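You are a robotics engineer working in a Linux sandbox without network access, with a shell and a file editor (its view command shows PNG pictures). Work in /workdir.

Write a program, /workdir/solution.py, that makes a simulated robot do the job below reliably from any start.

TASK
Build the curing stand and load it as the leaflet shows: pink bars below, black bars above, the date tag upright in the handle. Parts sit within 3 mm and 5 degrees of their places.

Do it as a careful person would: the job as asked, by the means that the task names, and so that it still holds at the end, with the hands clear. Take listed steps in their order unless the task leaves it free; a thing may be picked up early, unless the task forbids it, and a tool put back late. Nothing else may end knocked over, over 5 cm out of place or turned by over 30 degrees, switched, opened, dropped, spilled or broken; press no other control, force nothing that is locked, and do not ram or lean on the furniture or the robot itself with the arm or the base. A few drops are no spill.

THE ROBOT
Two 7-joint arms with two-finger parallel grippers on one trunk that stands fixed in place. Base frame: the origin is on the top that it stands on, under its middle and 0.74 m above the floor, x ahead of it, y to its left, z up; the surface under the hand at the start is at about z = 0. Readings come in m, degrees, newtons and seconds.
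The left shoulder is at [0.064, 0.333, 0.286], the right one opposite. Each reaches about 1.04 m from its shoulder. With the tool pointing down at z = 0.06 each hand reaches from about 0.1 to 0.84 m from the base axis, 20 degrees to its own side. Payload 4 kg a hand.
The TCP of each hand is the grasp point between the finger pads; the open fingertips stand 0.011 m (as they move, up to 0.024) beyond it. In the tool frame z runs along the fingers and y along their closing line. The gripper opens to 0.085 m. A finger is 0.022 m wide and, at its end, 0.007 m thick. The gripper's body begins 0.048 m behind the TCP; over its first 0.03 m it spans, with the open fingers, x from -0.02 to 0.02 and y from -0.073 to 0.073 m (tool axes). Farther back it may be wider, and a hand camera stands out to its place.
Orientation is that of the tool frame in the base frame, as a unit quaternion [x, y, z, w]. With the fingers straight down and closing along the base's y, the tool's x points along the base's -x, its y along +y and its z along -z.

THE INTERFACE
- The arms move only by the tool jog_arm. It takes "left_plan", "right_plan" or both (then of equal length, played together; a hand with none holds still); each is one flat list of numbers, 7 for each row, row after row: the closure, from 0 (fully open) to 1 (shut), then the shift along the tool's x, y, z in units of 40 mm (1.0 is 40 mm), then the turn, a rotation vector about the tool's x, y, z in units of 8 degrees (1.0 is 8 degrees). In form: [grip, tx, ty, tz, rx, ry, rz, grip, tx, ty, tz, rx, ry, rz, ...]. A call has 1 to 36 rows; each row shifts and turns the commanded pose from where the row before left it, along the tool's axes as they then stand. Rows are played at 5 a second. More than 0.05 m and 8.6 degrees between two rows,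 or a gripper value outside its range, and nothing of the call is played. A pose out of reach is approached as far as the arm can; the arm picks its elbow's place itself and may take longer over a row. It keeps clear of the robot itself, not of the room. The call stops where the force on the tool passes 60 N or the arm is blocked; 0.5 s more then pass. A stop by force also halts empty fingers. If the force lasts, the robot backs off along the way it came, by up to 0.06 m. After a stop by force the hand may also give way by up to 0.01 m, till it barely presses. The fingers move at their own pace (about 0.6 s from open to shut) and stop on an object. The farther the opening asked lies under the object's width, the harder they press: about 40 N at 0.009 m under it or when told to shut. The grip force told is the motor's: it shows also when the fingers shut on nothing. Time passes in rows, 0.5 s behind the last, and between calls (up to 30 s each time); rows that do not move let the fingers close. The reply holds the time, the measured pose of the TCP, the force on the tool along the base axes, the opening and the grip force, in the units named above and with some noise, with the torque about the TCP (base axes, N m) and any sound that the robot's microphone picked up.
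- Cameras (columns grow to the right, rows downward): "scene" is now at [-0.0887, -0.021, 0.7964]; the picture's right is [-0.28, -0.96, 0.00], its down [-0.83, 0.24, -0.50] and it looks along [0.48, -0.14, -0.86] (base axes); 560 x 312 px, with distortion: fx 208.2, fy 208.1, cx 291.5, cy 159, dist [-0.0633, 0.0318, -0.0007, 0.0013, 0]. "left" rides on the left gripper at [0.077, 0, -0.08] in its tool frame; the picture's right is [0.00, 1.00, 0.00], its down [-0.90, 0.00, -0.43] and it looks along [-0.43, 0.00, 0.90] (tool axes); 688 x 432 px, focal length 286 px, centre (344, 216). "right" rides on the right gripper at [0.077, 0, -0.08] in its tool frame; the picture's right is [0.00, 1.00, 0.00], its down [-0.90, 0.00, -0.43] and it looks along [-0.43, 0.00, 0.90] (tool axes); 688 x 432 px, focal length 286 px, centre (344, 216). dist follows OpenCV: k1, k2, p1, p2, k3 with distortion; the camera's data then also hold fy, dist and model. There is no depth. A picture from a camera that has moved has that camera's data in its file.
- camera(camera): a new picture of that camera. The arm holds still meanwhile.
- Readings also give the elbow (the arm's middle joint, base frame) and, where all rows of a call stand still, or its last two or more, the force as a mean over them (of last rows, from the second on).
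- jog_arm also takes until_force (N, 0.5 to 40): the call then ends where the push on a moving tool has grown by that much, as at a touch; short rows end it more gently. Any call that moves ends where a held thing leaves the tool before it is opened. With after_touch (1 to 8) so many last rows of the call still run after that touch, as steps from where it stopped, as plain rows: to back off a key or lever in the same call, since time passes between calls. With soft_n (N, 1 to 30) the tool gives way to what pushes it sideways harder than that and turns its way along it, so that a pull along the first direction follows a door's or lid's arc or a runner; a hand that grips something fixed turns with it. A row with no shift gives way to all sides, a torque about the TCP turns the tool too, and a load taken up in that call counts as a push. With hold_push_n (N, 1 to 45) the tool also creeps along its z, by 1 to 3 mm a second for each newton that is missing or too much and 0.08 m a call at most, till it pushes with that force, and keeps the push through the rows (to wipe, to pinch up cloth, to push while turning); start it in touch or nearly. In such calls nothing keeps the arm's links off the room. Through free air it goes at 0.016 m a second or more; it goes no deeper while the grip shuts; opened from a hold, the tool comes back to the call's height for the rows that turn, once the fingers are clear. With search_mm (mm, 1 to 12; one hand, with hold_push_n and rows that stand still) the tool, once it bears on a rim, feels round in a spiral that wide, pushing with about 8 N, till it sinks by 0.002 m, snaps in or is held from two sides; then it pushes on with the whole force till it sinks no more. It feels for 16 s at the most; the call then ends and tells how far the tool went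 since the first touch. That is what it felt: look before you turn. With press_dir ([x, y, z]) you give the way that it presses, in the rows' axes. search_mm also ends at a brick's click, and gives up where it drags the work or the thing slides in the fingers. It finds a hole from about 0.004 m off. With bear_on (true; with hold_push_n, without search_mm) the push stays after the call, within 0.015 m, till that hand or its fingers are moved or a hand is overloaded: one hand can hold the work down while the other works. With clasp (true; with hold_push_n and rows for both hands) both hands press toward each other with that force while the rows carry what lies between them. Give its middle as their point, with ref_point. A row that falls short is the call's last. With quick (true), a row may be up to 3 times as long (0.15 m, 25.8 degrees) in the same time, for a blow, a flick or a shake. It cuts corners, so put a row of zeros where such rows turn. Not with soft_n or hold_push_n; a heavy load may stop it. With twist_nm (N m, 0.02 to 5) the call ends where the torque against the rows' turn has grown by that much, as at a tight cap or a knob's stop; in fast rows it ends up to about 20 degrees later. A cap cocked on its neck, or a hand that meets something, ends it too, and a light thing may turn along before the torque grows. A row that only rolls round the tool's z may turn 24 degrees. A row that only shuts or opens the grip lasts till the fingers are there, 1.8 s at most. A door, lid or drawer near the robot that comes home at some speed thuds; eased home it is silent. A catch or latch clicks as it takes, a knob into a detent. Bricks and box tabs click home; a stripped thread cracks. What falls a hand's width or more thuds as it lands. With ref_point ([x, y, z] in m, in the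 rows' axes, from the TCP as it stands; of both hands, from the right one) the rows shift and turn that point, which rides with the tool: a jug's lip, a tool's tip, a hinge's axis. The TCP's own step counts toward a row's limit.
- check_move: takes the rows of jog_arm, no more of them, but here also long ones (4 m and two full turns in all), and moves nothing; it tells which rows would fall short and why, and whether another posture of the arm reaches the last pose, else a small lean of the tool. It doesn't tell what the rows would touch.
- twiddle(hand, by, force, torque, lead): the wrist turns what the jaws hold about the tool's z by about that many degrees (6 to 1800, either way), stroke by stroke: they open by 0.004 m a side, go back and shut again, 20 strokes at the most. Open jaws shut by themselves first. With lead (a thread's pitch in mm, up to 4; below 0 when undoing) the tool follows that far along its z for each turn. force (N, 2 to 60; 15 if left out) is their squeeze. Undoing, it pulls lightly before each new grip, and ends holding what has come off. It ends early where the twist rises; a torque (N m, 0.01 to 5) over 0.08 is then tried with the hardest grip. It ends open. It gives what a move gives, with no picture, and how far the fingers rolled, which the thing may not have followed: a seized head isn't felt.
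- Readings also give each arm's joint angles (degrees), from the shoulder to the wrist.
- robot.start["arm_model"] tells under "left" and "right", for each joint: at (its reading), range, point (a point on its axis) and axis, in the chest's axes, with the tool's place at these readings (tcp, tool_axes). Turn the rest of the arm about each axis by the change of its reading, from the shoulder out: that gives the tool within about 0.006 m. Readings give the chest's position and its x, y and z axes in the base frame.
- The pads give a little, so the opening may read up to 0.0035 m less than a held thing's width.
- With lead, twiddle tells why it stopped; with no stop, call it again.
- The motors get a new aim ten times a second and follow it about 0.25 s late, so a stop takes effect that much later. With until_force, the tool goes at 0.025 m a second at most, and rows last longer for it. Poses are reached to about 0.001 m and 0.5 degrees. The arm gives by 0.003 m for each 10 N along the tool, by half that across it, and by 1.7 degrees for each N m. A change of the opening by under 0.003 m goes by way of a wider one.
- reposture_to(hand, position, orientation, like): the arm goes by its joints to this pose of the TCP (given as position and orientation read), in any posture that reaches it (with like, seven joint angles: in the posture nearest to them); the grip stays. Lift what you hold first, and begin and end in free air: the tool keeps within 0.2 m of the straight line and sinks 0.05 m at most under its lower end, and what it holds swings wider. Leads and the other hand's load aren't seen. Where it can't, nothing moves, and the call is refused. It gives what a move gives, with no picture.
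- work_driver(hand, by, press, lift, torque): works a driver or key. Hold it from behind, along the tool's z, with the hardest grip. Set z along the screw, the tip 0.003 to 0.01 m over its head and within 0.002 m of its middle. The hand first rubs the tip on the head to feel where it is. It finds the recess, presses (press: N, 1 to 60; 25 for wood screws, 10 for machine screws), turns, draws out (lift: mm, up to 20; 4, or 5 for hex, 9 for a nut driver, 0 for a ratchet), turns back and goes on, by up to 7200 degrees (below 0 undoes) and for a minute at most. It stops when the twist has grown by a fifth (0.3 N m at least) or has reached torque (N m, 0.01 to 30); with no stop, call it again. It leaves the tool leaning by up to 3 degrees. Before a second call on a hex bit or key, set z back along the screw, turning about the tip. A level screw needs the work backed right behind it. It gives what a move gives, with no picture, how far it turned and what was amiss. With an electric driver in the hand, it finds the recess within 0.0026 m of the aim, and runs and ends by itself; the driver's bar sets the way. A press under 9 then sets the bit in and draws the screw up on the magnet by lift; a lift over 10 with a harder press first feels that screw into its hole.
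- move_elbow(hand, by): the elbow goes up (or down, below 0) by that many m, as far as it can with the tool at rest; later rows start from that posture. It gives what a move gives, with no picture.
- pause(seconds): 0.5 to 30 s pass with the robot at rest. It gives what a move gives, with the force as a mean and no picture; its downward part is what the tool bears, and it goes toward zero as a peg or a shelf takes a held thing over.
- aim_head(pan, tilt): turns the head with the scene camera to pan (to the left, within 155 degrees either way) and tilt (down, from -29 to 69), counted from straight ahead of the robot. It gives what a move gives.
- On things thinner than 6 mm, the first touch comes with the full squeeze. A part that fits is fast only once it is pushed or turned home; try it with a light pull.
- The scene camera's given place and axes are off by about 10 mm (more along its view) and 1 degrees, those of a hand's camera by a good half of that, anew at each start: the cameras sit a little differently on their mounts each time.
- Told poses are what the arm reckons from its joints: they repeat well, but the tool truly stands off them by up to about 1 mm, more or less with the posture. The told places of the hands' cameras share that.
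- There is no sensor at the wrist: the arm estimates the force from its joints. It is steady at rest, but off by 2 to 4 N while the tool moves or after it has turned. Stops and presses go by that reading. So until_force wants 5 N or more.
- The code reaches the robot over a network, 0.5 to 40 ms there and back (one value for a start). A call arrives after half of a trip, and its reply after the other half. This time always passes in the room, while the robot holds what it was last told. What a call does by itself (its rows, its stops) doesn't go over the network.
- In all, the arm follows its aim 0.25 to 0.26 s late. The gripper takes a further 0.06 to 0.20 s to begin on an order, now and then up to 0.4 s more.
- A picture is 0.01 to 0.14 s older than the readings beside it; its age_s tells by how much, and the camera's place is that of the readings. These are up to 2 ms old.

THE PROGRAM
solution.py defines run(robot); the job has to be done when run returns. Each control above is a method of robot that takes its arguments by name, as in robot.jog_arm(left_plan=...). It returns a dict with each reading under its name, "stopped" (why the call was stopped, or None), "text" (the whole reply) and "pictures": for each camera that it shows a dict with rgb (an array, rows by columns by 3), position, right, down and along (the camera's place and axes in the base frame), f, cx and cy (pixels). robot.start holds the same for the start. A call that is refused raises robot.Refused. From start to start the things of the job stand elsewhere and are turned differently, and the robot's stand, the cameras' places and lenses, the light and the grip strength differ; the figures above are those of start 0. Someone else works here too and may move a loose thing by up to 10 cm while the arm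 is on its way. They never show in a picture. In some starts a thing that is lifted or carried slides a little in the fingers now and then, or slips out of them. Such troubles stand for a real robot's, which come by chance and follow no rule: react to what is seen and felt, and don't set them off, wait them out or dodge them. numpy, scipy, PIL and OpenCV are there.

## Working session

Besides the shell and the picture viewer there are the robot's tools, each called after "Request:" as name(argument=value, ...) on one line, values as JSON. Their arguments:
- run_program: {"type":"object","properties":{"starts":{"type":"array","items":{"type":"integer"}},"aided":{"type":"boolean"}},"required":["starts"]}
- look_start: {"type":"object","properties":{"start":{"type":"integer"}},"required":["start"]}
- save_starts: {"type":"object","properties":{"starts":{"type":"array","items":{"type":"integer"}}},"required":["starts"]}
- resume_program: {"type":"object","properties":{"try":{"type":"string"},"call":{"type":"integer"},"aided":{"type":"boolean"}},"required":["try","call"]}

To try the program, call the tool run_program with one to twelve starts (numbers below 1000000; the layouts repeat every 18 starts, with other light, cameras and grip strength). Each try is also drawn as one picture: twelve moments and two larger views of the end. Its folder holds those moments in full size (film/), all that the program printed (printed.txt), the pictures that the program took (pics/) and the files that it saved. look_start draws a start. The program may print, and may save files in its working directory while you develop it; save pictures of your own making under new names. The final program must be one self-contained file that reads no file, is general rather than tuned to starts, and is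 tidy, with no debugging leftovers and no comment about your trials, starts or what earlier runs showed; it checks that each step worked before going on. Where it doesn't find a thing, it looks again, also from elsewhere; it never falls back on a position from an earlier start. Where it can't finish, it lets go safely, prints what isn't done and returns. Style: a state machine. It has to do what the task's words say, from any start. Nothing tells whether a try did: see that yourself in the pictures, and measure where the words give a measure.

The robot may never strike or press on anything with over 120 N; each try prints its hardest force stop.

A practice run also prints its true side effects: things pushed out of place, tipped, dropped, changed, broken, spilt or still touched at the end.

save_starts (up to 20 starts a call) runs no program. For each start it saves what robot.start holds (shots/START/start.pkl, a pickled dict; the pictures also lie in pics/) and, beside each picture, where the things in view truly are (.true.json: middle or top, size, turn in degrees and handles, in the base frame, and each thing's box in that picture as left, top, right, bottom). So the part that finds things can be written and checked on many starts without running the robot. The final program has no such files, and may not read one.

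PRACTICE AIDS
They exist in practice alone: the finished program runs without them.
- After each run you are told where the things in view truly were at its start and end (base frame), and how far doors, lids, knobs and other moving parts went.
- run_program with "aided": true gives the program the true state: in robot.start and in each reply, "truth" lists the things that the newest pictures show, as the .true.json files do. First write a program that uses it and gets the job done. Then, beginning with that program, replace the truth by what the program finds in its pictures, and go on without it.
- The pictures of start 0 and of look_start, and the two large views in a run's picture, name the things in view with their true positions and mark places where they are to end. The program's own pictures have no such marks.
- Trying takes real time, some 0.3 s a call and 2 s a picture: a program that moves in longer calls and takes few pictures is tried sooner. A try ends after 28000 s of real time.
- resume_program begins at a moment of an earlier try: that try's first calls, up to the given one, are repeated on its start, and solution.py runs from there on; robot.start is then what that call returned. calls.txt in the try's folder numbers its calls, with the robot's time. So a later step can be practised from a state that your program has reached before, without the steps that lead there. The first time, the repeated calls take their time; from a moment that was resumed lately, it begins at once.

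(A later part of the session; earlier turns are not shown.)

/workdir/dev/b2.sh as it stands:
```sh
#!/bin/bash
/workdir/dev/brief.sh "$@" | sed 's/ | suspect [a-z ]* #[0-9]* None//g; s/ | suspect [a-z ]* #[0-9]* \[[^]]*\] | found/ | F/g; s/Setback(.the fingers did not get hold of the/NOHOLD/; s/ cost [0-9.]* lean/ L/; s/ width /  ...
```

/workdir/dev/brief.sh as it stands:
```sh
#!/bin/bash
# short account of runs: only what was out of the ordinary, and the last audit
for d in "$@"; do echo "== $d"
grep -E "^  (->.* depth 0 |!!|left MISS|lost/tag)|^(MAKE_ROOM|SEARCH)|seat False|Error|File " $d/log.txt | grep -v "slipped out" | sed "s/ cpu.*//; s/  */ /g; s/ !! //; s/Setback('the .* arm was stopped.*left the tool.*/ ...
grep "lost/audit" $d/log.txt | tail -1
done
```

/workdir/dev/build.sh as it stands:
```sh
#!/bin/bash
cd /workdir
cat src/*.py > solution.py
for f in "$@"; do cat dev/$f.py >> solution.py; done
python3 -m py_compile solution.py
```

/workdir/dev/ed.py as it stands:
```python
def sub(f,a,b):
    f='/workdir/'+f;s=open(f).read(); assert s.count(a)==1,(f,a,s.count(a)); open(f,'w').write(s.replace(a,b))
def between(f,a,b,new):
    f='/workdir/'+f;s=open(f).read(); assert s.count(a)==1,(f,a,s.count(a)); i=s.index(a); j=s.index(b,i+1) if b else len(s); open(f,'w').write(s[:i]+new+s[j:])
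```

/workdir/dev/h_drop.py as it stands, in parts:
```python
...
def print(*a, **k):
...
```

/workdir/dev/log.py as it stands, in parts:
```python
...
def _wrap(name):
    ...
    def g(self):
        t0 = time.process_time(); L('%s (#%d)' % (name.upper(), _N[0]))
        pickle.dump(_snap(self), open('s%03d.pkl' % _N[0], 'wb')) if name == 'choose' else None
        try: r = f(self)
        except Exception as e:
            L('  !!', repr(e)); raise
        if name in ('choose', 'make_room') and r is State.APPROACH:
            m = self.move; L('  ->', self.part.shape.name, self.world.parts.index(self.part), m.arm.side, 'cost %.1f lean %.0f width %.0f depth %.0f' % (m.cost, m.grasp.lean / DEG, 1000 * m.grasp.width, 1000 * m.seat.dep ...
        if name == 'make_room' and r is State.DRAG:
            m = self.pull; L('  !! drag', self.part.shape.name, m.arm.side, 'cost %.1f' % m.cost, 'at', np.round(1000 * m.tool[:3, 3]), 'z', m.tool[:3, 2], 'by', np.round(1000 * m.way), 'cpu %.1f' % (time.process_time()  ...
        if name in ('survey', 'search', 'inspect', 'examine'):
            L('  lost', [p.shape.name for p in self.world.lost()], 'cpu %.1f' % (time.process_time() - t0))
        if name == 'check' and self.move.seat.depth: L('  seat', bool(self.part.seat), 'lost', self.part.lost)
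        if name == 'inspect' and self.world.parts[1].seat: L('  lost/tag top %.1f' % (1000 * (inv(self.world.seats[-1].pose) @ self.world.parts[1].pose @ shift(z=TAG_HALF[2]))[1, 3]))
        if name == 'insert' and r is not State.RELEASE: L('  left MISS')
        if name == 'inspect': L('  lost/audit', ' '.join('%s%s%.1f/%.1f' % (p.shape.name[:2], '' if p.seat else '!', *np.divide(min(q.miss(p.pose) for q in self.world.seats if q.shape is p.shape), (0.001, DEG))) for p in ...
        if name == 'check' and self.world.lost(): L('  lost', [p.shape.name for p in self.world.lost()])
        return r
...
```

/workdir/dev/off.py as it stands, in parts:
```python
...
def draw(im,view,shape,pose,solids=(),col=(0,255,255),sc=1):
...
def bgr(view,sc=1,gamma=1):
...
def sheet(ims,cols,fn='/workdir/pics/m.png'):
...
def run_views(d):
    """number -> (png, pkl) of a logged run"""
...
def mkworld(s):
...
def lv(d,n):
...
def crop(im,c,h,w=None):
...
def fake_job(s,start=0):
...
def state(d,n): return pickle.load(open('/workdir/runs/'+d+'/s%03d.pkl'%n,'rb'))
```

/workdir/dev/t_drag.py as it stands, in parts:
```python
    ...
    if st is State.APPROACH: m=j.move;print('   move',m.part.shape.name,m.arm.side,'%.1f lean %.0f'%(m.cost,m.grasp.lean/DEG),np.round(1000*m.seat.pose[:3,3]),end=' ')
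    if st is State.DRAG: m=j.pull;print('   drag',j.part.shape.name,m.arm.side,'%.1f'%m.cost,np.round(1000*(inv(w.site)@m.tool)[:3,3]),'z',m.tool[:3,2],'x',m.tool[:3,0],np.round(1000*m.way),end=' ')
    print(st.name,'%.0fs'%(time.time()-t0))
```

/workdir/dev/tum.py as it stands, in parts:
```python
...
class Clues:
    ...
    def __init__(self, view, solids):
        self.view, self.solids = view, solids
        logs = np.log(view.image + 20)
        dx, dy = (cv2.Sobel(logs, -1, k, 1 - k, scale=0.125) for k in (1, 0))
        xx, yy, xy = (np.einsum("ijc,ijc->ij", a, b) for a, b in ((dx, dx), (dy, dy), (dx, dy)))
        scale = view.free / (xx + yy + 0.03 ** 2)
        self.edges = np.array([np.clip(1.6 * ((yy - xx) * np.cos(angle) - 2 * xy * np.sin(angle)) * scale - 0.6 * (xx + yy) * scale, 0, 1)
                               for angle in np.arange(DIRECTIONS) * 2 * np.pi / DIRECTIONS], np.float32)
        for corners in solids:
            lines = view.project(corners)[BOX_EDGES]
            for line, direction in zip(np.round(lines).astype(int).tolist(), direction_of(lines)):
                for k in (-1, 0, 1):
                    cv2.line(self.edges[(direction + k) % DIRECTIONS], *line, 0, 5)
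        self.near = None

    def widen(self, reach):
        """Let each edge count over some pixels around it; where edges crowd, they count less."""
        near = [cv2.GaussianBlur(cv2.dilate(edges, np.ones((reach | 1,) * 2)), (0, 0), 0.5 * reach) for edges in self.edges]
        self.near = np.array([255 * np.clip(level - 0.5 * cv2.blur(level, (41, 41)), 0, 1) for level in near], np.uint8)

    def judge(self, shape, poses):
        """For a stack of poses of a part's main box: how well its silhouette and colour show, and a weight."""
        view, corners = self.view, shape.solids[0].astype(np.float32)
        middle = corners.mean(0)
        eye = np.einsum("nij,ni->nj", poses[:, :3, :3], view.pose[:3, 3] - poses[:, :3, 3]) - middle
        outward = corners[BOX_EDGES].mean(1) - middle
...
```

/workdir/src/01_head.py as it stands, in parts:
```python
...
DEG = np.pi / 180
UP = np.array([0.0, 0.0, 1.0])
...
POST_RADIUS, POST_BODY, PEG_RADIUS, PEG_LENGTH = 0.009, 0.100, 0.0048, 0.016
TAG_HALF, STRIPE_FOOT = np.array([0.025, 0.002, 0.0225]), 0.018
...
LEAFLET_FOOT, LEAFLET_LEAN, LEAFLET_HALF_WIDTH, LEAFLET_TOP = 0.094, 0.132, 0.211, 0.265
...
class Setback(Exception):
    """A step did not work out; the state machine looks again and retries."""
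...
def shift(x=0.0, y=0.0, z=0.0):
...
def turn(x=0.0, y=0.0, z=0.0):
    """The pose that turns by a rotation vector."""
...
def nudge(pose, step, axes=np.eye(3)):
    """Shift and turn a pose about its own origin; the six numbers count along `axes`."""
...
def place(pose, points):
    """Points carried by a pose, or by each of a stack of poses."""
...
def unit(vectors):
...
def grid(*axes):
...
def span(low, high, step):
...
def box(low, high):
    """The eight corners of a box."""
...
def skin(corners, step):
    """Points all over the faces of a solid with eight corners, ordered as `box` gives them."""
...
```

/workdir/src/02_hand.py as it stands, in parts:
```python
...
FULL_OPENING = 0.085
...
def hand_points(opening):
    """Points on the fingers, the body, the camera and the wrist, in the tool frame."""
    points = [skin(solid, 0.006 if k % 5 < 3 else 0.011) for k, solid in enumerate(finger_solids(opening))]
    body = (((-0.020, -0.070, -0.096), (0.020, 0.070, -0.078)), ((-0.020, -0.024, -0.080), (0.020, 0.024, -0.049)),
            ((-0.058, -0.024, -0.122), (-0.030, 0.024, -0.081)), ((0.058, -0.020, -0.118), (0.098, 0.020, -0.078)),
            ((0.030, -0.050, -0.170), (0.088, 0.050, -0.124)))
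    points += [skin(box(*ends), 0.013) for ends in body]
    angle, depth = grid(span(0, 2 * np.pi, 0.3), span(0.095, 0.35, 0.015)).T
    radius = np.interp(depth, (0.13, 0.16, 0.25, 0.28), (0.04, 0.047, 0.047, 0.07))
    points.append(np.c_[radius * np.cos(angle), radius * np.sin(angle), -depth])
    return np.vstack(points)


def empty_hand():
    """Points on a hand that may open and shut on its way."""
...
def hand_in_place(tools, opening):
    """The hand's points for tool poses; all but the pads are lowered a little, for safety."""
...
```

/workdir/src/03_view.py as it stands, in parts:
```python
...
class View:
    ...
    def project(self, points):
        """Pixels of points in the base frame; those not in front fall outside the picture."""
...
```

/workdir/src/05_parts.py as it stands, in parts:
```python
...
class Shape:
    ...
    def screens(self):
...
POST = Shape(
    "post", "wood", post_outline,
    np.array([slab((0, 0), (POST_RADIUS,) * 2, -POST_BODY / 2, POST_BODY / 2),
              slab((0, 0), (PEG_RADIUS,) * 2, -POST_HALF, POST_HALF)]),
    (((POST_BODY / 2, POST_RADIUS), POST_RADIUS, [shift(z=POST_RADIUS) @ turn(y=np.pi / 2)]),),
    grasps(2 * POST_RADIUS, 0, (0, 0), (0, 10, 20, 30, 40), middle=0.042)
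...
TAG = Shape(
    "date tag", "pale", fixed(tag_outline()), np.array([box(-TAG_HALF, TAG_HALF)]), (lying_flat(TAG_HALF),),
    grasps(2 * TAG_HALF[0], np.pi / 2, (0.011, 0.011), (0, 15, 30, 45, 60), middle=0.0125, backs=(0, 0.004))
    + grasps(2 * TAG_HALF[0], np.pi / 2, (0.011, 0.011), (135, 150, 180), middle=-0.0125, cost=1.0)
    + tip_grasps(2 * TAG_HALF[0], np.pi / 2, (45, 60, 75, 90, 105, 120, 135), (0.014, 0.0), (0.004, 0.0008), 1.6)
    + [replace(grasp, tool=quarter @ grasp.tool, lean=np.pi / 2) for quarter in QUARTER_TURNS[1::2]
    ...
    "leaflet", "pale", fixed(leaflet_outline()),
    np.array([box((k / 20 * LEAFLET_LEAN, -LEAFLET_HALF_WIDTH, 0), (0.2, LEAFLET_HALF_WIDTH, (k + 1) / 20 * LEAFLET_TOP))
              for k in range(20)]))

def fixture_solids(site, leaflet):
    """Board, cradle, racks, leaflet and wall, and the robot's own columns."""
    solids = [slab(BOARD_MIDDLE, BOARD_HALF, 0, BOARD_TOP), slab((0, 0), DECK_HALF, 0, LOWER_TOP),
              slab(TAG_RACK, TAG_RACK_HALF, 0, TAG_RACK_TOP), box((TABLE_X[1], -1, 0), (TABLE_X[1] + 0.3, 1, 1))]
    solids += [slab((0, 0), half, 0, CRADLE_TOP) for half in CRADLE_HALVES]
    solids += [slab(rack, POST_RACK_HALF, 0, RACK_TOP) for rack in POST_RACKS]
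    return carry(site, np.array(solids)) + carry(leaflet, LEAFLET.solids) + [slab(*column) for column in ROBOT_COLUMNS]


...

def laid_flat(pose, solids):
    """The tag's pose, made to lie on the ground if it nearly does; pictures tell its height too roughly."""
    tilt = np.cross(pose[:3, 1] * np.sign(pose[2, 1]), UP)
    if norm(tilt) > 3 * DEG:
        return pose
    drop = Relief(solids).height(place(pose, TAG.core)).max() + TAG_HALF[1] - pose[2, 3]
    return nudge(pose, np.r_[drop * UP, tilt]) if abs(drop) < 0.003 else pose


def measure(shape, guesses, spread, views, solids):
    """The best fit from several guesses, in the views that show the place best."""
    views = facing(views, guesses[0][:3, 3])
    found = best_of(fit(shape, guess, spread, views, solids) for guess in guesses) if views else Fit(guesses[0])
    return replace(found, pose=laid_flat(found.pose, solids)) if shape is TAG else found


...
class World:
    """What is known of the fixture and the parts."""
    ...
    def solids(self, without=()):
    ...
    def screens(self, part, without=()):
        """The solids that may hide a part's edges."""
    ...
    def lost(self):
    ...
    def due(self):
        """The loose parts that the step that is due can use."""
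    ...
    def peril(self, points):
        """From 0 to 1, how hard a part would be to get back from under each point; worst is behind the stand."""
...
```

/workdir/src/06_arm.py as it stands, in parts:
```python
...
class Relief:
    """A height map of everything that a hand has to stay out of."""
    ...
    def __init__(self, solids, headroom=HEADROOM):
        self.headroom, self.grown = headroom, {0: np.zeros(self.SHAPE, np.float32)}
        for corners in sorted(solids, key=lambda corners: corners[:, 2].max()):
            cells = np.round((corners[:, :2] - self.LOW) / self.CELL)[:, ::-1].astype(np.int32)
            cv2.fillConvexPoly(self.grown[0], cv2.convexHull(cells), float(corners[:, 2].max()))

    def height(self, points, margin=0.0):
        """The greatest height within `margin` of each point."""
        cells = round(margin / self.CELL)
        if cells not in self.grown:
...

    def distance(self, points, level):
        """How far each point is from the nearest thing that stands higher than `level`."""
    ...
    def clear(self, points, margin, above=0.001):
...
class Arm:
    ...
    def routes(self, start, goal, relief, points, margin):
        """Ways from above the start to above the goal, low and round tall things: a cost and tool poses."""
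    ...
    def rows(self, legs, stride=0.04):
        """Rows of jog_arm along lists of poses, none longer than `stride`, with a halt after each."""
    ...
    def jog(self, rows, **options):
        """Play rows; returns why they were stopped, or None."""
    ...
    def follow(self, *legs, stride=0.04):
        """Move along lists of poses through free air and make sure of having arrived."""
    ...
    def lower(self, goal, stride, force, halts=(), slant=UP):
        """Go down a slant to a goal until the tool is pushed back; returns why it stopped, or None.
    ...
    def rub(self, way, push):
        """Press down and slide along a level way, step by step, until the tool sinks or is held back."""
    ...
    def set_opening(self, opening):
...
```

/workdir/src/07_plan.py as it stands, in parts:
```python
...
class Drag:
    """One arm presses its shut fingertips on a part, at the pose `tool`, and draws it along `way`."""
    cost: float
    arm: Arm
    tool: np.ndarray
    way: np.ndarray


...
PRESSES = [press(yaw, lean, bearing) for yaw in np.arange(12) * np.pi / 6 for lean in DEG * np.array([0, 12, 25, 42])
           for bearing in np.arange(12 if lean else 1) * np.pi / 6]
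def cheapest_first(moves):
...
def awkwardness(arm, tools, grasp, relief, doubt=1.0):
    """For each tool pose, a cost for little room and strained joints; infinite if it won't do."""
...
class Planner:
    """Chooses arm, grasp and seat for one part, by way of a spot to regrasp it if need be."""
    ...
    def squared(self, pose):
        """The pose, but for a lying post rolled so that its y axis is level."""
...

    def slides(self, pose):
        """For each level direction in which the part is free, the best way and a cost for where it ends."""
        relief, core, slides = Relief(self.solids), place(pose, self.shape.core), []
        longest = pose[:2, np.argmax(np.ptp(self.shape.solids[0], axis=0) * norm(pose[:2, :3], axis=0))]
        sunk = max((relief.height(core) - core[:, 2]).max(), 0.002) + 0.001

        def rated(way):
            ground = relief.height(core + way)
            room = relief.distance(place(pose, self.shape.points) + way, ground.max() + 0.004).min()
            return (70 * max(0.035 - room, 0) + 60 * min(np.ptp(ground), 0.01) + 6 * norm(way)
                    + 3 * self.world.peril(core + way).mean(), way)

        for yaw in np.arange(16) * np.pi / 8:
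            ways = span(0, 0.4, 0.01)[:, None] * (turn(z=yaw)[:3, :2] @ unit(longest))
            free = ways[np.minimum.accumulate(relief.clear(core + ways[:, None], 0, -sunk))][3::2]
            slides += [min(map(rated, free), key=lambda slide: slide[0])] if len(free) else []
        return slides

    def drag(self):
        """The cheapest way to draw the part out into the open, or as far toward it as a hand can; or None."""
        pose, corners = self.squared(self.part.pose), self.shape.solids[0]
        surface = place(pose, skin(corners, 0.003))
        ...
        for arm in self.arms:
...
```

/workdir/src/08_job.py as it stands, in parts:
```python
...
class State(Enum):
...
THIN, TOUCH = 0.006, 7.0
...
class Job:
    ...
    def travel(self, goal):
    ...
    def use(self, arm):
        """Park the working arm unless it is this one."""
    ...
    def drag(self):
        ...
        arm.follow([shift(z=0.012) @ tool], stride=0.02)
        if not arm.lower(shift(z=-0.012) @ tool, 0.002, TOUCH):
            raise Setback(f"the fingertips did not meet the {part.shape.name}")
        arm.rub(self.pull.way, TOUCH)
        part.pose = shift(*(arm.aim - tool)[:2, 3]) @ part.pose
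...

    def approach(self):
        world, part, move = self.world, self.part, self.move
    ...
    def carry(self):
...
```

```bash
cd /workdir && dev/b2.sh runs/027_start5; grep -A26 -m1 "^DRAG" runs/027_start5/log.txt | cut -c1-200 | sed 's/J=\[[^]]*\]//'
```

```text
== runs/027_start5
MAKE_ROOM (#402)
drag post right cost 7.2 at [476 -13 43] z [0 0 -1] by [-0 248 0] | S#421 | F post 0.70 [477 44 9] u[0.99 0.1 0 ]
MAKE_ROOM (#434)
drag post left cost 9.6 at [477 4 44] z [0 0.21 -0.98] by [0 29 0] | S#445 | found post 0.76 [478 64 9] u[0.99 0.1 -0 ]
MAKE_ROOM (#451)
DRAG (#402)
   #403 812s jog_arm l rows=21  p=[271.8 693.6 331.1] F=[2. 0. 3.] w=85.1 g=0 
   #404 813s move_elbow l rows=0 {'by': 0.2} p=[271.8 693.6 331.2] F=[1. 0. 3.] w=85.1 g=0 
      text ['left hand out of reach, approached as far as the arm can: row 1']
   #405 821s jog_arm r rows=35  p=[476.4 -13.2 133.9] F=[-0.  0. -2.] w=85.1 g=0 
   #406 823s jog_arm r rows=3  p=[476.3 -13.2 133.8] F=[ 0. -0. -1.] w=0.0 g=36 
   #407 825s jog_arm r rows=7  p=[476.4 -14.4  53.7] F=[-0.  1. -2.] w=0.0 g=36 
   #408 827s jog_arm r rows=13 {'until_force': 7.0} p=[476.6 -12.4  41.1] F=[1. 1. 0.] w=0.0 g=35  STOP stopped in row 11 (right hand): the force on the tool changed by 
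   #409 829s jog_arm r rows=5 {'hold_push_n': 7.0, 'press_dir': [0.003999968000256, 0.003999968000256, 0.9999840001279993]} p=[478.2   0.2  41.1] F=[ 0. -5.  7.] w=0.0 g=34 J=[ 22  51 -29  87  31  50 
      err [ 1.61 -1.98  0.   -0.23 -0.23 -0.11]
   #410 830s jog_arm r rows=6 {'hold_push_n': 7.0, 'press_dir': [0.008007735744720426, 0.007991736272703002, 0.9999360021119303]} p=[476.7  17.2  41.1] F=[ 3. -5.  7.] w=0.0 g=34 J=[ 23  52 -30  84  3
      err [ 0.11  0.43  0.    0.23 -0.   -0.23]
   #411 832s jog_arm r rows=5 {'hold_push_n': 7.0, 'press_dir': [0.003999968000256, -7.999936000512e-06, 0.9999920000639998]} p=[476.6  30.3  41. ] F=[ 1. -7.  8.] w=0.0 g=34 J=[ 25  53 -30  82  30  5
      err [ 0.02 -1.05 -0.1   0.11 -0.11  0.34]
   #412 834s jog_arm r rows=5 {'hold_push_n': 7.0, 'press_dir': [0.005993886116163796, 0.002017961658728485, 0.9999800003799932]} p=[476.3  46.7  41.2] F=[-0. -6.  7.] w=0.0 g=34 J=[ 26  54 -30  79  3
      err [-0.28  0.77  0.2  -0.11  0.34 -0.34]
   #413 835s jog_arm r rows=5 {'hold_push_n': 7.0, 'press_dir': [-0.0019819623427154895, 0.006005885888168128, 0.9999800003799932]} p=[476.5  61.2  41.3] F=[ 1. -6.  7.] w=0.0 g=34 J=[ 28  55 -30  77 
      err [-0.07  0.68  0.1   0.34  0.11  0.12]
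   #414 837s jog_arm r rows=5 {'hold_push_n': 7.0, 'press_dir': [0.002001993994018018, -0.001997994006017982, 0.9999960000120002]} p=[476.5  74.9  41.1] F=[-0. -5.  7.] w=0.0 g=34 J=[ 30  56 -29  74  
      err [-0.07 -0.2  -0.2  -0.34 -0.11  0.11]
   #415 838s jog_arm r rows=5 {'hold_push_n': 7.0, 'press_dir': [0.005989790357337494, 0.010005649802256922, 0.9999320023799169]} p=[475.9  91.3  41.5] F=[ 2. -1.  8.] w=0.0 g=35 J=[ 31  57 -30  72  3
      err [-0.66  1.62  0.4  -0.   -0.11  0.11]
   #416 840s jog_arm r rows=5 {'hold_push_n': 7.0, 'press_dir': [0.0059959160571752, 0.004005943916785166, 0.9999740003639951]} p=[475.7 103.5  37.8] F=[-0. -1.  1.] w=0.0 g=35 J=[ 32  59 -29  70  30 
      err [-0.86 -0.77 -3.7  -0.   -0.11  0.11]
   #417 841s jog_arm r rows=5 {'hold_push_n': 7.0, 'press_dir': [0.0059959160571752, 0.004005943916785166, 0.9999740003639951]} p=[477.4 117.8  32.7] F=[ 1. -4.  7.] w=0.0 g=34 J=[ 34  60 -29  66  30 
      err [ 0.85 -1.05 -5.1   0.12  0.23 -0.46]
   #418 843s jog_arm r rows=7  p=[477.  118.8  69.5] F=[ 0. -1. -0.] w=0.0 g=36 
```

```bash
cd /workdir/dev && cat > e8.py <<'EOF'
from ed import *
between('src/06_arm.py','''        for corners in sorted(solids, key=lambda corners: corners[:, 2].max()):''','    def height(self, points','''        for corners in solids:
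            self.add(corners)

    def add(self, corners):
        """Raise the map to the top of a box, which may be tilted or sheared."""
        cells = np.round((corners[:, :2] - self.LOW) / self.CELL).astype(np.int32)
        low, high = np.clip([cells.min(0), cells.max(0) + 1], 0, np.subtract(self.SHAPE, 1)).astype(np.int32)
        window = self.grown[0][low[0]:high[0] + 1, low[1]:high[1] + 1]
        top = cv2.fillConvexPoly(np.zeros_like(window), cv2.convexHull((cells - low)[:, ::-1].copy()), float(corners[:, 2].max()))
        for normal in unit(inv(corners[(4, 2, 1), :] - corners[0]).T):
            if 0.1 < abs(normal[2]) < 0.999:
                normal, (x, y) = normal * np.sign(normal[2]), np.ogrid[low[0]:high[0] + 1, low[1]:high[1] + 1]
                reach = (corners @ normal).max() + 0.0005 - self.LOW @ normal[:2]
                top = np.minimum(top, (reach - self.CELL * (normal[0] * x + normal[1] * y)) / normal[2])
        window[:] = np.maximum(window, top)

''')
between('src/05_parts.py','''    np.array([box((k / 20''','''def fixture_solids''','''    np.array([box((0, -LEAFLET_HALF_WIDTH, 0), (0.2, LEAFLET_HALF_WIDTH, LEAFLET_TOP))
              + np.outer(np.arange(8) % 2, (LEAFLET_LEAN, 0, 0))]))


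''')
between('src/07_plan.py','    def drag(self):',None,'''    def touches(self, pose):
        """Where the fingertips can bear to move the part, on it or behind it: a cost, a point and its slides."""
        corners, relief, slides = self.shape.solids[0], Relief(self.solids), self.slides(pose)
        middle, surface = place(pose, corners).mean(0), place(pose, np.vstack([skin(solid, 0.003) for solid in self.shape.solids]))
        offsets = grid(*[(0, 0.3 * size, -0.3 * size) if size > 0.04 else (0,) for size in np.ptp(corners, axis=0)])
        for x, y, _ in middle + offsets @ pose[:3, :3].T:
            yield 1.5, (x, y, surface[norm(surface[:, :2] - (x, y), axis=1) < 0.008, 2].max()), slides
        for cost, way in slides:
            in_line = surface[np.abs((surface - middle) @ np.cross(unit(way), UP)) < 0.012]
            behind = middle + unit(way) * (((in_line - middle) @ unit(way)).min() - 0.02)
            behind[2] = relief.height(behind, 0.012) + 0.0015
            if place(pose, corners)[:, 2].min() - 0.003 < behind[2] < in_line[:, 2].max() - 0.002:
                yield 0.0, behind, [(cost, way + 0.01 * unit(way))]

    def drag(self):
        """The cheapest way to shift the part out into the open, or as far toward it as a hand can; or None."""
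        pose, drags = self.squared(self.part.pose), []
        poses, leans = np.array([hand.tool for hand in PRESSES]), np.array([hand.cost for hand in PRESSES])
        itself = Relief(carry(pose, self.shape.solids))
        for arm, (price, point, slides) in product(self.arms, self.touches(pose)):
            tools, relief = shift(*point) @ poses, self.reliefs[arm]
            firsts = price + leans + awkwardness(arm, tools, PRESSES[0], relief, 0.3)
            firsts[~itself.clear(place(tools, hand_points(0.0)), 0, -0.003)] = np.inf
            for cost, way in slides:
                going = np.argsort(firsts)[:min(np.isfinite(firsts).sum(), 50)]
                for share in span(0, 1, 0.015 / norm(way))[1:]:
                    going = going[np.isfinite(awkwardness(arm, shift(*share * way) @ tools[going], PRESSES[0], relief))]
                    if len(going) and share * norm(way) > 0.025:
                        drags.append(Drag(cost + firsts[going[0]] + 4 * (1 - share), arm, tools[going[0]], share * way))
        return next((drag for drag in cheapest_first(drags)[:40]
                     if any(drag.arm.routes(drag.arm.aim, drag.tool, self.airspaces[drag.arm][0], empty_hand(), 0.004))), None)


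''')
sub('src/08_job.py','''        if not arm.lower(shift(z=-0.012) @ tool, 0.002, TOUCH):
            raise Setback(f"the fingertips did not meet the {part.shape.name}")
''','''        if not arm.lower(shift(z=-0.014) @ tool, 0.002, TOUCH):
            raise Setback(f"the fingertips found nothing to bear on at the {part.shape.name}")
''')
EOF
python3 e8.py; cat > t_x.py <<'EOF'
from off import *
w=World(shift(0.392,0.02));t0=time.time()
for _ in range(20): r=Relief(w.solids())
print((time.time()-t0)/20)
print(1000*r.height(np.c_[0.392+np.array([0.05,0.06,0.068,0.072,0.076,0.09,0.094,0.098,0.1,0.11,0.15,0.22,0.25]),[0.02]*13]))
EOF
python3 t_x.py; python3 t_drag.py 024_start15:403 025_start1:887 025_start5:402 027_start5:451 025_start7:806
```

```text
0.0009451031684875489
[ 33.    21.    21.     9.     9.     0.     1.12   9.15  13.17  33.24 113.55 254.08 265.  ]
024_start15 403 post site [ 46. 171.  19.] up [-0.04  1.    0.  ] z [ 0.79 -0.62  0.  ]
   drag post left 2.4 [ 22. 189.  53.] z [-0.  0. -1.] x [-0. -1.  0.] [-16. 129.   0.] DRAG 4s
025_start1 887 black bar site [-270. -315.   16.] up [ 0.04  1.   -0.01] z [-0.19 -0.98 -0.01]
   drag black bar left 2.4 [-282. -246.   28.] z [-0.37 -0.21 -0.91] x [ 0.78  0.45 -0.42] [ 16. -78.   0.] DRAG 20s
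025_start5 402 post site [ 84. -33.  10.] up [0.02 1.   0.01] z [-0.   -1.    0.01]
   drag post right 8.6 [ 84. -63.  43.] z [ 0.  0. -1.] x [-1.  0.  0.] [ -0. 277.   0.] DRAG 3s
027_start5 451 post site [86. 44.  9.] up [ 0.99  0.1  -0.  ] z [-0. -1. -0.]
   drag post right 7.8 [86. 14. 42.] z [ 0.  0. -1.] x [-1.  0.  0.] [  0. 210.   0.] DRAG 3s
025_start7 806 post site [ 81. 124.  17.] up [ 0.12  0.99 -0.04] z [ 0.03 -1.   -0.04]
   drag post right 7.4 [83. 38. 47.] z [ 0.  0. -1.] x [-1.  0.  0.] [-2. 59.  0.] DRAG 5s
```

```bash
cd /workdir/dev && sed -i 's/behind\[2\] = relief.height(behind, 0.012) + 0.0015/behind[2] = relief.height(behind, 0.010) + 0.0025/; s/< behind\[2\] < in_line\[:, 2\].max() - 0.002:/< behind[2] < in_line[:, 2].max() - 0.001:/' ../src/07_plan.py && python3 t_drag.py 024_start15:403 025_start5:402 027_start5:451 025_start7:806; cd ..; HOOK=h_step dev/mkres.sh 025_start5:402 024_start15:403 025_start1:887 024_start4:891 025_start7:806
```

```text
024_start15 403 post site [ 46. 171.  19.] up [-0.04  1.    0.  ] z [ 0.79 -0.62  0.  ]
   drag post left 2.4 [ 22. 189.  53.] z [-0.  0. -1.] x [-0. -1.  0.] [-16. 129.   0.] DRAG 5s
025_start5 402 post site [ 84. -33.  10.] up [0.02 1.   0.01] z [-0.   -1.    0.01]
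   drag post right 8.6 [ 84. -63.  43.] z [ 0.  0. -1.] x [-1.  0.  0.] [ -0. 277.   0.] DRAG 3s
027_start5 451 post site [86. 44.  9.] up [ 0.99  0.1  -0.  ] z [-0. -1. -0.]
   drag post right 7.8 [86. 14. 42.] z [ 0.  0. -1.] x [-1.  0.  0.] [  0. 210.   0.] DRAG 3s
025_start7 806 post site [ 81. 124.  17.] up [ 0.12  0.99 -0.04] z [ 0.03 -1.   -0.04]
   drag post left 8.3 [ 78. 157.  55.] z [ 0.   -0.42 -0.91] x [ 0.5   0.78 -0.37] [-2. 90.  0.] DRAG 6s
```

```bash
cd /workdir/dev && cat > t_x.py <<'EOF'
from off import *
j=fake_job(state('027_start5',451),5);w=j.world;p=w.due()[0];pl=Planner(w,j.arms,p,Counter());pose=pl.squared(p.pose)
for c,pt,sl in pl.touches(pose):
    print(c,1000*place(inv(w.site),np.array([pt]))[0],[(round(a,1),np.round(1000*b)) for a,b in sl])
    if c==0:
        T=shift(*pt)@PRESSES[0].tool;rel=pl.reliefs[j.arms[1]]
        for yaw in (0,90,180,270):
            P=hand_in_place((T@turn(z=yaw*DEG))[None],0.008)[0];cl=P[:,2]-rel.height(P,0.002);i=cl.argmin();print(yaw,'%.1f'%(1000*cl[i]),1000*place(inv(w.site),P[i:i+1])[0])
print(1000*(inv(w.site)@w.leaflet)[:3,3])
EOF
python3 t_x.py
```

```text
1.5 [85.65 43.75 17.77] [(np.float64(4.6), array([  -1., -350.,    0.])), (np.float64(3.8), array([  1., 270.,   0.]))]
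1.5 [85.56 13.75 17.7 ] [(np.float64(4.6), array([  -1., -350.,    0.])), (np.float64(3.8), array([  1., 270.,   0.]))]
1.5 [85.73 73.75 17.84] [(np.float64(4.6), array([  -1., -350.,    0.])), (np.float64(3.8), array([  1., 270.,   0.]))]
0.0 [ 85.89 129.76   7.38] [(np.float64(4.6), array([  -1., -360.,    0.]))]
0 -80.0 [183.9  149.71 105.6 ]
90 -23.8 [155.9  149.72 105.6 ]
180 -5.8 [ 96.9  140.75   7.12]
270 -23.8 [155.9  149.72 105.6 ]
0.0 [ 85.41 -42.26  11.5 ] [(np.float64(3.8), array([  1., 280.,   0.]))]
0 -75.7 [183.42 -22.32 109.72]
90 -37.7 [ 39.08 -37.57  72.73]
180 -0.7 [ 17.41 -42.23 109.72]
270 -37.7 [ 39.07 -56.24  72.73]
[94.  0.  0.]
```

```bash
cd /workdir/dev && cat > e8.py <<'EOF'
from ed import *
sub('src/07_plan.py','''    """One arm presses its shut fingertips on a part, at the pose `tool`, and draws it along `way`."""
    cost: float
    arm: Arm
    tool: np.ndarray
    way: np.ndarray
''','''    """One arm sets its shut fingertips on a part or behind it, at the pose `tool`, and moves along `way`."""
    cost: float
    arm: Arm
    on_top: bool
    tool: np.ndarray
    way: np.ndarray
''')
between('src/07_plan.py','    def touches(self, pose):','    def drag(self):','''    def touches(self, pose):
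        """Where the fingertips can bear to move the part: whether on top, a point, and the slides from there."""
        corners, slides = self.shape.solids[0], self.slides(pose)
        middle = place(pose, corners).mean(0)
        surface = place(pose, np.vstack([skin(solid, 0.003) for solid in self.shape.solids]))
        offsets = grid(*[(0, 0.3 * size, -0.3 * size) if size > 0.04 else (0,) for size in np.ptp(corners, axis=0)])
        for x, y, _ in middle + offsets @ pose[:3, :3].T:
            yield True, (x, y, surface[norm(surface[:, :2] - (x, y), axis=1) < 0.008, 2].max()), slides
        for cost, way in slides:
            in_line = surface[np.abs((surface - middle) @ np.cross(unit(way), UP)) < 0.012]
            x, y, _ = middle + unit(way) * (((in_line - middle) @ unit(way)).min() - 0.02)
            yield False, (x, y, min(in_line[:, 2].max() - 0.0045, in_line[:, 2].min() + 0.018)), [(cost, way + 0.015 * unit(way))]

''')
sub('src/07_plan.py','for arm, (price, point, slides) in','for arm, (on_top, point, slides) in')
sub('src/07_plan.py','firsts = price + leans','firsts = 1.5 * on_top + leans')
sub('src/07_plan.py','4 * (1 - share), arm, tools[going[0]]','4 * (1 - share), arm, on_top, tools[going[0]]')
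between('src/08_job.py','    def drag(self):','    def approach(self):','''    def drag(self):
        """Shift a part with the shut fingertips; afterwards it has to be found anew."""
        arm, part, tool, way = self.pull.arm, self.part, self.pull.tool, self.pull.way
        self.use(arm)
        self.travel(tool)
        part.lost, self.searches = True, 0
        arm.set_opening(0.0)
        arm.follow([shift(z=0.015) @ tool], stride=0.02)
        touched = arm.lower(shift(z=-0.014 * self.pull.on_top) @ tool, 0.002, TOUCH)
        if bool(touched) != self.pull.on_top:
            raise Setback(f"the fingertips did not come to bear on the {part.shape.name}")
        if touched:
            arm.rub(way, TOUCH)
        else:
            arm.jog(arm.rows([[shift(*way) @ tool]], 0.005), until_force=2 * TOUCH)
        part.pose = shift(*(arm.aim - tool)[:2, 3]) @ part.pose
        arm.follow([shift(z=0.04) @ arm.aim], stride=0.01)
        self.travel(arm.aim)
        arm.set_opening(FULL_OPENING)
        return State.CHOOSE

''')
sub('dev/log.py',"'cost %.1f' % m.cost, 'at'","'top' if m.on_top else 'behind', 'cost %.1f' % m.cost, 'at'")
sub('dev/t_drag.py',"m.arm.side,'%.1f'%m.cost,np.round(1000*(inv","m.arm.side,m.on_top,'%.1f'%m.cost,np.round(1000*(inv")
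EOF
python3 e8.py; python3 t_drag.py 024_start15:403 025_start5:402 027_start5:451 025_start7:806; cd ..; HOOK=h_step dev/mkres.sh 025_start5:402 024_start15:403 025_start1:887 024_start4:891 025_start7:806
```

```text
024_start15 403 post site [ 46. 171.  19.] up [-0.04  1.    0.  ] z [ 0.79 -0.62  0.  ]
   drag post left True 2.4 [ 22. 189.  53.] z [-0.  0. -1.] x [-0. -1.  0.] [-16. 129.   0.] DRAG 5s
025_start5 402 post site [ 84. -33.  10.] up [0.02 1.   0.01] z [-0.   -1.    0.01]
   drag post right False 7.8 [84. 53. 39.] z [ 0.  0. -1.] x [-1.  0.  0.] [   0. -150.    0.] DRAG 4s
027_start5 451 post site [86. 44.  9.] up [ 0.99  0.1  -0.  ] z [-0. -1. -0.]
   drag post right False 7.3 [ 85. -42.  38.] z [ 0.  0. -1.] x [-1.  0.  0.] [  0. 150.   0.] DRAG 3s
025_start7 806 post site [ 81. 124.  17.] up [ 0.12  0.99 -0.04] z [ 0.03 -1.   -0.04]
   drag post left False 6.8 [83. 35. 49.] z [ 0.    0.21 -0.98] x [-1.  0. -0.] [-2. 90.  0.] DRAG 7s
```

Request:
resume_program(try="025_start5", call=402)

```text
start 5: the program ran to its end; ended at 1330 s after 179 calls; force stops 0; side effects: none; picture: runs/028_start5/film.png
truly, at the start (base frame, m): upper deck middle [0.228, 0.005, 0.035], turned 85.0 degrees; post middle [0.272, 0.235, 0.077], turned -90.0 degrees; post middle [0.272, 0.3, 0.077], turned -90.0 degrees; post middle [0.272, -0.195, 0.077], turned -90.0 degrees; post middle [0.272, -0.26, 0.077], turned -90.0 degrees; rose soap middle [0.363, 0.39, 0.051], turned -108.0 degrees; rose soap middle [0.24, -0.46, 0.014], turned -41.0 degrees; rose soap middle [0.361, 0.245, 0.051], turned 58.0 degrees; rose soap middle [0.097, -0.228, 0.042], turned 149.0 degrees; charcoal soap middle [0.342, -0.22, 0.051], turned 86.0 degrees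; charcoal soap middle [0.253, 0.401, 0.051], turned -63.0 degrees; charcoal soap middle [0.434, -0.37, 0.051], turned 9.0 degrees; charcoal soap middle [0.43, 0.543, 0.042], turned 95.0 degrees; date tag middle [0.2, -0.227, 0.036], turned -90.0 degrees; lower deck middle [0.392, 0.02, 0.021], turned -90.0 degrees; leaflet middle [0.584, 0.02, 0.133], turned -90.0 degrees
truly, at the end (base frame, m): upper deck middle [0.228, 0.005, 0.035], turned 85.0 degrees; post middle [0.349, 0.155, 0.083], turned -45.0 degrees; post middle [0.435, -0.115, 0.083], turned 170.0 degrees; post middle [0.48, -0.13, 0.009], turned -180.0 degrees; post middle [0.349, -0.115, 0.083], turned -90.0 degrees; rose soap middle [0.392, 0.065, 0.069], turned 180.0 degrees; rose soap middle [0.393, -0.075, 0.069], turned -180.0 degrees; rose soap middle [0.392, -0.025, 0.069], turned -180.0 degrees; rose soap middle [0.393, 0.115, 0.069], turned 180.0 degrees; charcoal soap middle [0.342, -0.22, 0.051], turned 86.0 degrees; charcoal soap middle [0.253, 0.401, 0.051], turned -63.0 degrees; charcoal soap middle [0.434, -0.37, 0.051], turned 9.0 degrees; charcoal soap middle [0.43, 0.544, 0.042], turned 95.0 degrees; date tag middle [0.2, -0.227, 0.036], turned -90.0 degrees; washcloth middle [0.256, -0.854, 0.02], its own corners [[0.263, -0.857, 0.003], [0.31, -0.958, 0.003], [0.157, -0.831, 0.003], [0.3, -0.712, 0.004]], 32% lying open; slat middle [0.097, -0.765, 0.009], turned -92.0 degrees
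a post cannot be taken to its place
not in place: 1 x post, 1 x upper deck, 4 x black bar, 1 x date tag
```

```bash
cd /workdir && dev/b2.sh runs/028_start5;  grep -A12 "^DRAG" runs/028_start5/log.txt | grep until_force | cut -c1-150 | sed 's/J=\[[^]]*\]//'
```

```text
== runs/028_start5
MAKE_ROOM (#402)
drag post right behind cost 7.8 at [476 73 39] z [0 0 -1] by [0 -150 0] | S#413 | F post 0.56 [479 -59 11] u[1 -0.09 0.01]
MAKE_ROOM (#427)
drag post right behind cost 7.7 at [479 27 40] z [0 0 -1] by [0 -101 0] | S#435 | F post 0.57 [480 -88 11] u[1 0.07 -0.01]
MAKE_ROOM (#448)
drag post left behind cost 7.6 at [480 -2 40] z [0 0 -1] by [0 -73 0] | S#459 | F post 0.58 [480 -132 11] u[-0 1 0.01]
MAKE_ROOM (#472)
drag post right behind cost 6.3 at [476 -223 42] z [0 0.42 -0.91] by [0 45 0] | S#480 | F post 0.57 [480 -132 11] u[0.01 1 -0.01]
MAKE_ROOM (#493)
drag post right behind cost 6.3 at [476 -223 43] z [0 0.42 -0.91] by [0 45 0] | S#501 | F post 0.57 [480 -132 11] u[-0.09 1 -0.01]
MAKE_ROOM (#515)
drag post right behind cost 6.3 at [476 -223 43] z [0 0.42 -0.91] by [0 45 0] | S#523 | F post 0.57 [480 -132 11] u[1 -0.03 0.01]
MAKE_ROOM (#536)
drag post right behind cost 6.3 at [477 -222 43] z [0 0.42 -0.91] by [0 45 0] | S#544 | F post 0.58 [480 -132 10] u[-0.2 0.98 -0 ]
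MAKE_ROOM (#557)
drag post right behind cost 6.3 at [476 -223 42] z [0 0.42 -0.91] by [0 45 0] | S#566 | F post 0.57 [480 -130 11] u[-0.04 1 -0 ]
   #408 827s jog_arm r rows=8 {'until_force': 7.0} p=[476.9  72.9  38.8] F=[-0.  1. -2.] w=0.0 g=35 
   #409 834s jog_arm r rows=32 {'until_force': 14.0} p=[477.3 -76.8  41. ] F=[1. 1. 7.] w=0.0 g=34 
   #431 896s jog_arm r rows=8 {'until_force': 7.0} p=[479.3  26.6  39.5] F=[ 1. -2.  1.] w=0.0 g=36 
   #432 900s jog_arm r rows=22 {'until_force': 14.0} p=[479.6 -74.9  41.1] F=[-3.  4.  4.] w=0.0 g=33 
   #455 970s jog_arm l rows=8 {'until_force': 7.0} p=[479.5  -2.7  39. ] F=[ 0. -1. -1.] w=0.0 g=35 
   #456 974s jog_arm l rows=16 {'until_force': 14.0} p=[479.5 -75.6  37.7] F=[-1.  0. -2.] w=0.0 g=35 
   #476 1037s jog_arm r rows=10 {'until_force': 7.0} p=[ 476.3 -222.9   42.9] F=[-0. -0. -1.] w=0.0 g=36 
   #477 1040s jog_arm r rows=11 {'until_force': 14.0} p=[ 476.4 -178.    44.1] F=[-1.  1.  1.] w=0.0 g=36 
   #497 1096s jog_arm r rows=9 {'until_force': 7.0} p=[ 475.9 -221.8   42.9] F=[ 2. -1.  0.] w=0.0 g=26 
   #498 1098s jog_arm r rows=10 {'until_force': 14.0} p=[ 475.9 -177.9   42.5] F=[ 0.  0. -1.] w=0.0 g=26 
   #519 1156s jog_arm r rows=9 {'until_force': 7.0} p=[ 476.5 -222.5   42.8] F=[0. 1. 0.] w=0.0 g=32 
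   #520 1159s jog_arm r rows=11 {'until_force': 14.0} p=[ 475.6 -177.1   42.6] F=[-1. -2.  1.] w=0.0 g=32 
   #540 1216s jog_arm r rows=10 {'until_force': 7.0} p=[ 477.3 -222.5   42.8] F=[-0. -1.  3.] w=0.0 g=36 
   #541 1219s jog_arm r rows=11 {'until_force': 14.0} p=[ 475.  -178.7   42.8] F=[ 0.  1. -0.] w=0.0 g=35 
   #562 1276s jog_arm r rows=9 {'until_force': 7.0} p=[ 476.2 -222.4   42.3] F=[ 1. -0.  2.] w=0.0 g=35 
   #563 1278s jog_arm r rows=10 {'until_force': 14.0} p=[ 477.9 -177.3   42.4] F=[ 1.  0. -0.] w=0.0 g=35 
```

```bash
cd /workdir/dev && cat > e8.py <<'EOF'
from ed import *
between('src/05_parts.py','def laid_flat(','def measure(shape','''def laid_down(shape, pose, solids):
    """The pose of a tag or post, made to lie on the ground if it nearly does; pictures tell heights too roughly."""
    if shape is TAG:
        up, height, feet = pose[:3, 1] * np.sign(pose[2, 1]), TAG_HALF[1], shape.core
    else:
        up, height, feet = unit(UP - pose[2, 2] * pose[:3, 2]), POST_RADIUS, shape.core * UP
    drop = Relief(solids).height(place(pose, feet)).max() + height - pose[2, 3]
    return nudge(pose, np.r_[drop * UP, np.cross(up, UP)]) if up[2] > np.cos(3 * DEG) and abs(drop) < 0.003 else pose


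''')
sub('src/05_parts.py','replace(found, pose=laid_flat(found.pose, solids)) if shape is TAG else found','replace(found, pose=laid_down(shape, found.pose, solids)) if shape in (TAG, POST) else found')
sub('src/02_hand.py','((0.058, -0.020, -0.118), (0.098, 0.020, -0.078))','((0.058, -0.020, -0.118), (0.098, 0.020, -0.080))')
sub('src/07_plan.py','in_line[:, 2].max() - 0.0045','in_line[:, 2].max() - 0.006')
sub('src/07_plan.py','4 * (1 - share), arm','12 * (1 - share) * norm(way), arm')
EOF
python3 e8.py; python3 t_drag.py 025_start5:402 027_start5:451 028_start5:472; sed -i "s/state('027_start5',451)/state('028_start5',472)/; /if c==0/,+3d" t_x.py; python3 t_x.py
```

```text
025_start5 402 post site [ 84. -33.  10.] up [0.02 1.   0.01] z [-0.   -1.    0.01]
   drag post right False 7.5 [84. 53. 38.] z [ 0.  0. -1.] x [-1.  0.  0.] [   0. -150.    0.] DRAG 2s
027_start5 451 post site [86. 44.  9.] up [ 0.99  0.1  -0.  ] z [-0. -1. -0.]
   drag post right False 7.1 [ 85. -42.  36.] z [ 0.  0. -1.] x [-1.  0.  0.] [  0. 150.   0.] DRAG 2s
028_start5 472 post site [  87. -152.   11.] up [-0.    1.    0.01] z [0.   1.   0.01]
   drag post right False 6.3 [  84. -243.   41.] z [ 0.    0.42 -0.91] x [ 0.87 -0.45 -0.21] [ 0. 45.  0.] DRAG 2s
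True [  87.43 -152.38   19.8 ] [(np.float64(5.7), array([ 0., 30.,  0.])), (np.float64(3.3), array([  -0., -150.,    0.]))]
True [  87.53 -122.38   19.99] [(np.float64(5.7), array([ 0., 30.,  0.])), (np.float64(3.3), array([  -0., -150.,    0.]))]
True [  87.33 -182.38   19.62] [(np.float64(5.7), array([ 0., 30.,  0.])), (np.float64(3.3), array([  -0., -150.,    0.]))]
False [  87.14 -238.41   14.09] [(np.float64(5.7), array([ 0., 45.,  0.]))]
False [ 87.71 -66.35  14.09] [(np.float64(3.3), array([  -0., -165.,    0.]))]
[94.  0.  0.]
```

```bash
cd /workdir/dev && cat > e8.py <<'EOF'
from ed import *
between('src/07_plan.py','    def slides(self, pose):','    def touches(','''    def slides(self, pose):
        """For each level direction that leads the part to more open ground, a cost and the best way."""
        relief, core, slides = Relief(self.solids), place(pose, self.shape.core), []
        longest = pose[:2, np.argmax(np.ptp(self.shape.solids[0], axis=0) * norm(pose[:2, :3], axis=0))]
        sunk = max((relief.height(core) - core[:, 2]).max(), 0.002) + 0.002

        def confinement(way):
            ground = relief.height(core + way)
            room = relief.distance(place(pose, self.shape.points) + way, ground.max() + 0.004).min()
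            return 70 * max(0.035 - room, 0) + 60 * min(np.ptp(ground), 0.01) + 3 * self.world.peril(core + way).mean()

        present = confinement(np.zeros(3))
        for yaw in np.arange(16) * np.pi / 8:
            ways = span(0, 0.4, 0.01)[:, None] * (turn(z=yaw)[:3, :2] @ unit(longest))
            ways = ways[np.minimum.accumulate(relief.clear(core + ways[:, None], 0, -sunk))][3::2]
            costs = np.array([confinement(way) for way in ways])
            costs = np.where(costs < present - 0.5, costs + 6 * norm(ways, axis=1), np.inf)
            slides += [(costs.min(), ways[costs.argmin()])] if np.isfinite(costs).any() else []
        return slides

''')
EOF
python3 e8.py; python3 t_drag.py 025_start5:402 028_start5:472 024_start15:403 025_start1:887 025_start7:806; cd ..; HOOK=h_step dev/mkres.sh 025_start5:402 024_start15:403 025_start1:887 024_start4:891 025_start7:806
```

```text
025_start5 402 post site [ 84. -33.  10.] up [0.02 1.   0.01] z [-0.   -1.    0.01]
   drag post right False 7.5 [84. 53. 38.] z [ 0.  0. -1.] x [-1.  0.  0.] [   0. -150.    0.] DRAG 2s
028_start5 472 post site [  87. -152.   11.] up [-0.    1.    0.01] z [0.   1.   0.01]
   drag post right True 6.6 [  84. -187.   46.] z [ 0.    0.42 -0.91] x [ 0.87 -0.45 -0.21] [ -0. -75.   0.] DRAG 3s
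024_start15 403 post site [ 46. 171.  19.] up [-0.04  1.    0.  ] z [ 0.79 -0.62  0.  ]
   drag post left True 2.4 [ 22. 189.  53.] z [-0.  0. -1.] x [-0. -1.  0.] [-16. 129.   0.] DRAG 3s
025_start1 887 black bar site [-270. -315.   16.] up [ 0.04  1.   -0.01] z [-0.19 -0.98 -0.01]
   drag black bar right False 2.2 [-273. -241.   42.] z [-0.58 -0.33 -0.74] x [-0.5   0.87 -0.  ] [ 17. -83.   0.] DRAG 17s
025_start7 806 post site [ 81. 124.  17.] up [ 0.12  0.99 -0.04] z [ 0.03 -1.   -0.04]
   drag post left True 8.3 [ 78. 157.  55.] z [ 0.   -0.42 -0.91] x [ 0.5   0.78 -0.37] [-2. 90.  0.] DRAG 5s
```

Request:
resume_program(try="025_start5", call=402)

```text
start 5: the program ran to its end; ended at 1111 s after 105 calls; force stops 0; side effects: none; picture: runs/029_start5/film.png
truly, at the start (base frame, m): upper deck middle [0.228, 0.005, 0.035], turned 85.0 degrees; post middle [0.272, 0.235, 0.077], turned -90.0 degrees; post middle [0.272, 0.3, 0.077], turned -90.0 degrees; post middle [0.272, -0.195, 0.077], turned -90.0 degrees; post middle [0.272, -0.26, 0.077], turned -90.0 degrees; rose soap middle [0.363, 0.39, 0.051], turned -108.0 degrees; rose soap middle [0.24, -0.46, 0.014], turned -41.0 degrees; rose soap middle [0.361, 0.245, 0.051], turned 58.0 degrees; rose soap middle [0.097, -0.228, 0.042], turned 149.0 degrees; charcoal soap middle [0.342, -0.22, 0.051], turned 86.0 degrees; charcoal soap middle [0.253, 0.401, 0.051], turned -63.0 degrees; charcoal soap middle [0.434, -0.37, 0.051], turned 9.0 degrees; charcoal soap middle [0.43, 0.543, 0.042], turned 95.0 degrees; date tag middle [0.2, -0.227, 0.036], turned -90.0 degrees; lower deck middle [0.392, 0.02, 0.021], turned -90.0 degrees; leaflet middle [0.584, 0.02, 0.133],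 turned -90.0 degrees
truly, at the end (base frame, m): upper deck middle [0.228, 0.005, 0.035], turned 85.0 degrees; post middle [0.349, 0.155, 0.083], turned -45.0 degrees; post middle [0.435, -0.115, 0.083], turned 170.0 degrees; post middle [0.478, -0.151, 0.009], turned 178.0 degrees; post middle [0.349, -0.115, 0.083], turned -90.0 degrees; rose soap middle [0.392, 0.065, 0.069], turned 180.0 degrees; rose soap middle [0.393, -0.075, 0.069], turned -180.0 degrees; rose soap middle [0.392, -0.025, 0.069], turned -180.0 degrees; rose soap middle [0.393, 0.115, 0.069], turned 180.0 degrees; charcoal soap middle [0.342, -0.22, 0.051], turned 86.0 degrees; charcoal soap middle [0.253, 0.401, 0.051], turned -63.0 degrees; charcoal soap middle [0.434, -0.37, 0.051], turned 9.0 degrees; charcoal soap middle [0.43, 0.544, 0.042], turned 95.0 degrees; date tag middle [0.2, -0.227, 0.036], turned -90.0 degrees; washcloth middle [0.256, -0.854, 0.02], its own corners [[0.263, -0.857, 0.003], [0.31, -0.958, 0.003], [0.157, -0.831, 0.003], [0.3, -0.712, 0.004]], 32% lying open; slat middle [0.097, -0.765, 0.009], turned -92.0 degrees
a post cannot be taken to its place
not in place: 1 x post, 1 x upper deck, 4 x black bar, 1 x date tag
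```

```bash
cd /workdir && dev/b2.sh runs/029_start5;  grep -A14 "^DRAG" runs/029_start5/log.txt | grep -E "until_force|hold_push" | sed "s/, 'press_dir.*\]}/}/; s/J=\[[^]]*\]//"| cut -c1-130 ; cd dev; cat > t_y.py <<'EOF'
from off import *
d=sys.argv[1];V=run_views(d);ns=sorted(V)[-3:]+[int(a) for a in sys.argv[2:]];ims=[]
s=state(d,max(int(f.split('/s')[-1][:-4]) for f in glob.glob('/workdir/runs/'+d+'/s*.pkl')));w=mkworld(s);p=(w.due() or w.lost())[0]
for n in ns:
    v,_=lv(d,n);im=bgr(v,2);draw(im,v,p.shape,p.pose,w.screens(p),sc=2);ims.append(crop(im,2*v.project(p.pose[:3,3]),170,210))
sheet(ims,3)
EOF
python3 t_y.py 029_start5
```

```text
== runs/029_start5
MAKE_ROOM (#402)
drag post right behind cost 7.5 at [476 73 38] z [0 0 -1] by [0 -150 0] | S#414 | S#422 | S#431 | S#441 | F post 0.59 [477 -137 9] u[-0.25 0.97 -0 ]
MAKE_ROOM (#455)
drag post right top cost 6.7 at [474 -171 45] z [0 0.42 -0.91] by [0 -75 0] | S#466 | S#472 | suspect post #480 [479 -150 17] | S#487 | F post 0.58 [477 -151 9] u[1 0.08 -0 ]
MAKE_ROOM (#505)
   #408 826s jog_arm r rows=8 {'until_force': 7.0} p=[476.5  72.6  37.7] F=[-0.  1.  0.] w=0.0 g=35 
   #409 833s jog_arm r rows=32 {'until_force': 14.0} p=[476.4 -77.7  37.2] F=[-1.  3.  7.] w=0.0 g=34 
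   #459 982s jog_arm r rows=15 {'until_force': 7.0} p=[ 474.2 -171.    42.1] F=[ 1. -2.  0.] w=0.0 g=35  STOP stopped in row 12 (r
   #460 984s jog_arm r rows=5 {'hold_push_n': 7.0} p=[ 474.7 -182.    41.7] F=[0. 4. 8.] w=0.0 g=35 
   #461 985s jog_arm r rows=6 {'hold_push_n': 7.0} p=[ 474.6 -203.3   41.9] F=[0. 2. 6.] w=0.0 g=35 
   #462 987s jog_arm r rows=5 {'hold_push_n': 7.0} p=[ 473.5 -216.9   37.1] F=[ 1. -2.  3.] w=0.0 g=35 
   #463 988s jog_arm r rows=5 {'hold_push_n': 7.0} p=[ 474.7 -231.6   30.7] F=[ 2. -1.  2.] w=0.0 g=35 
```

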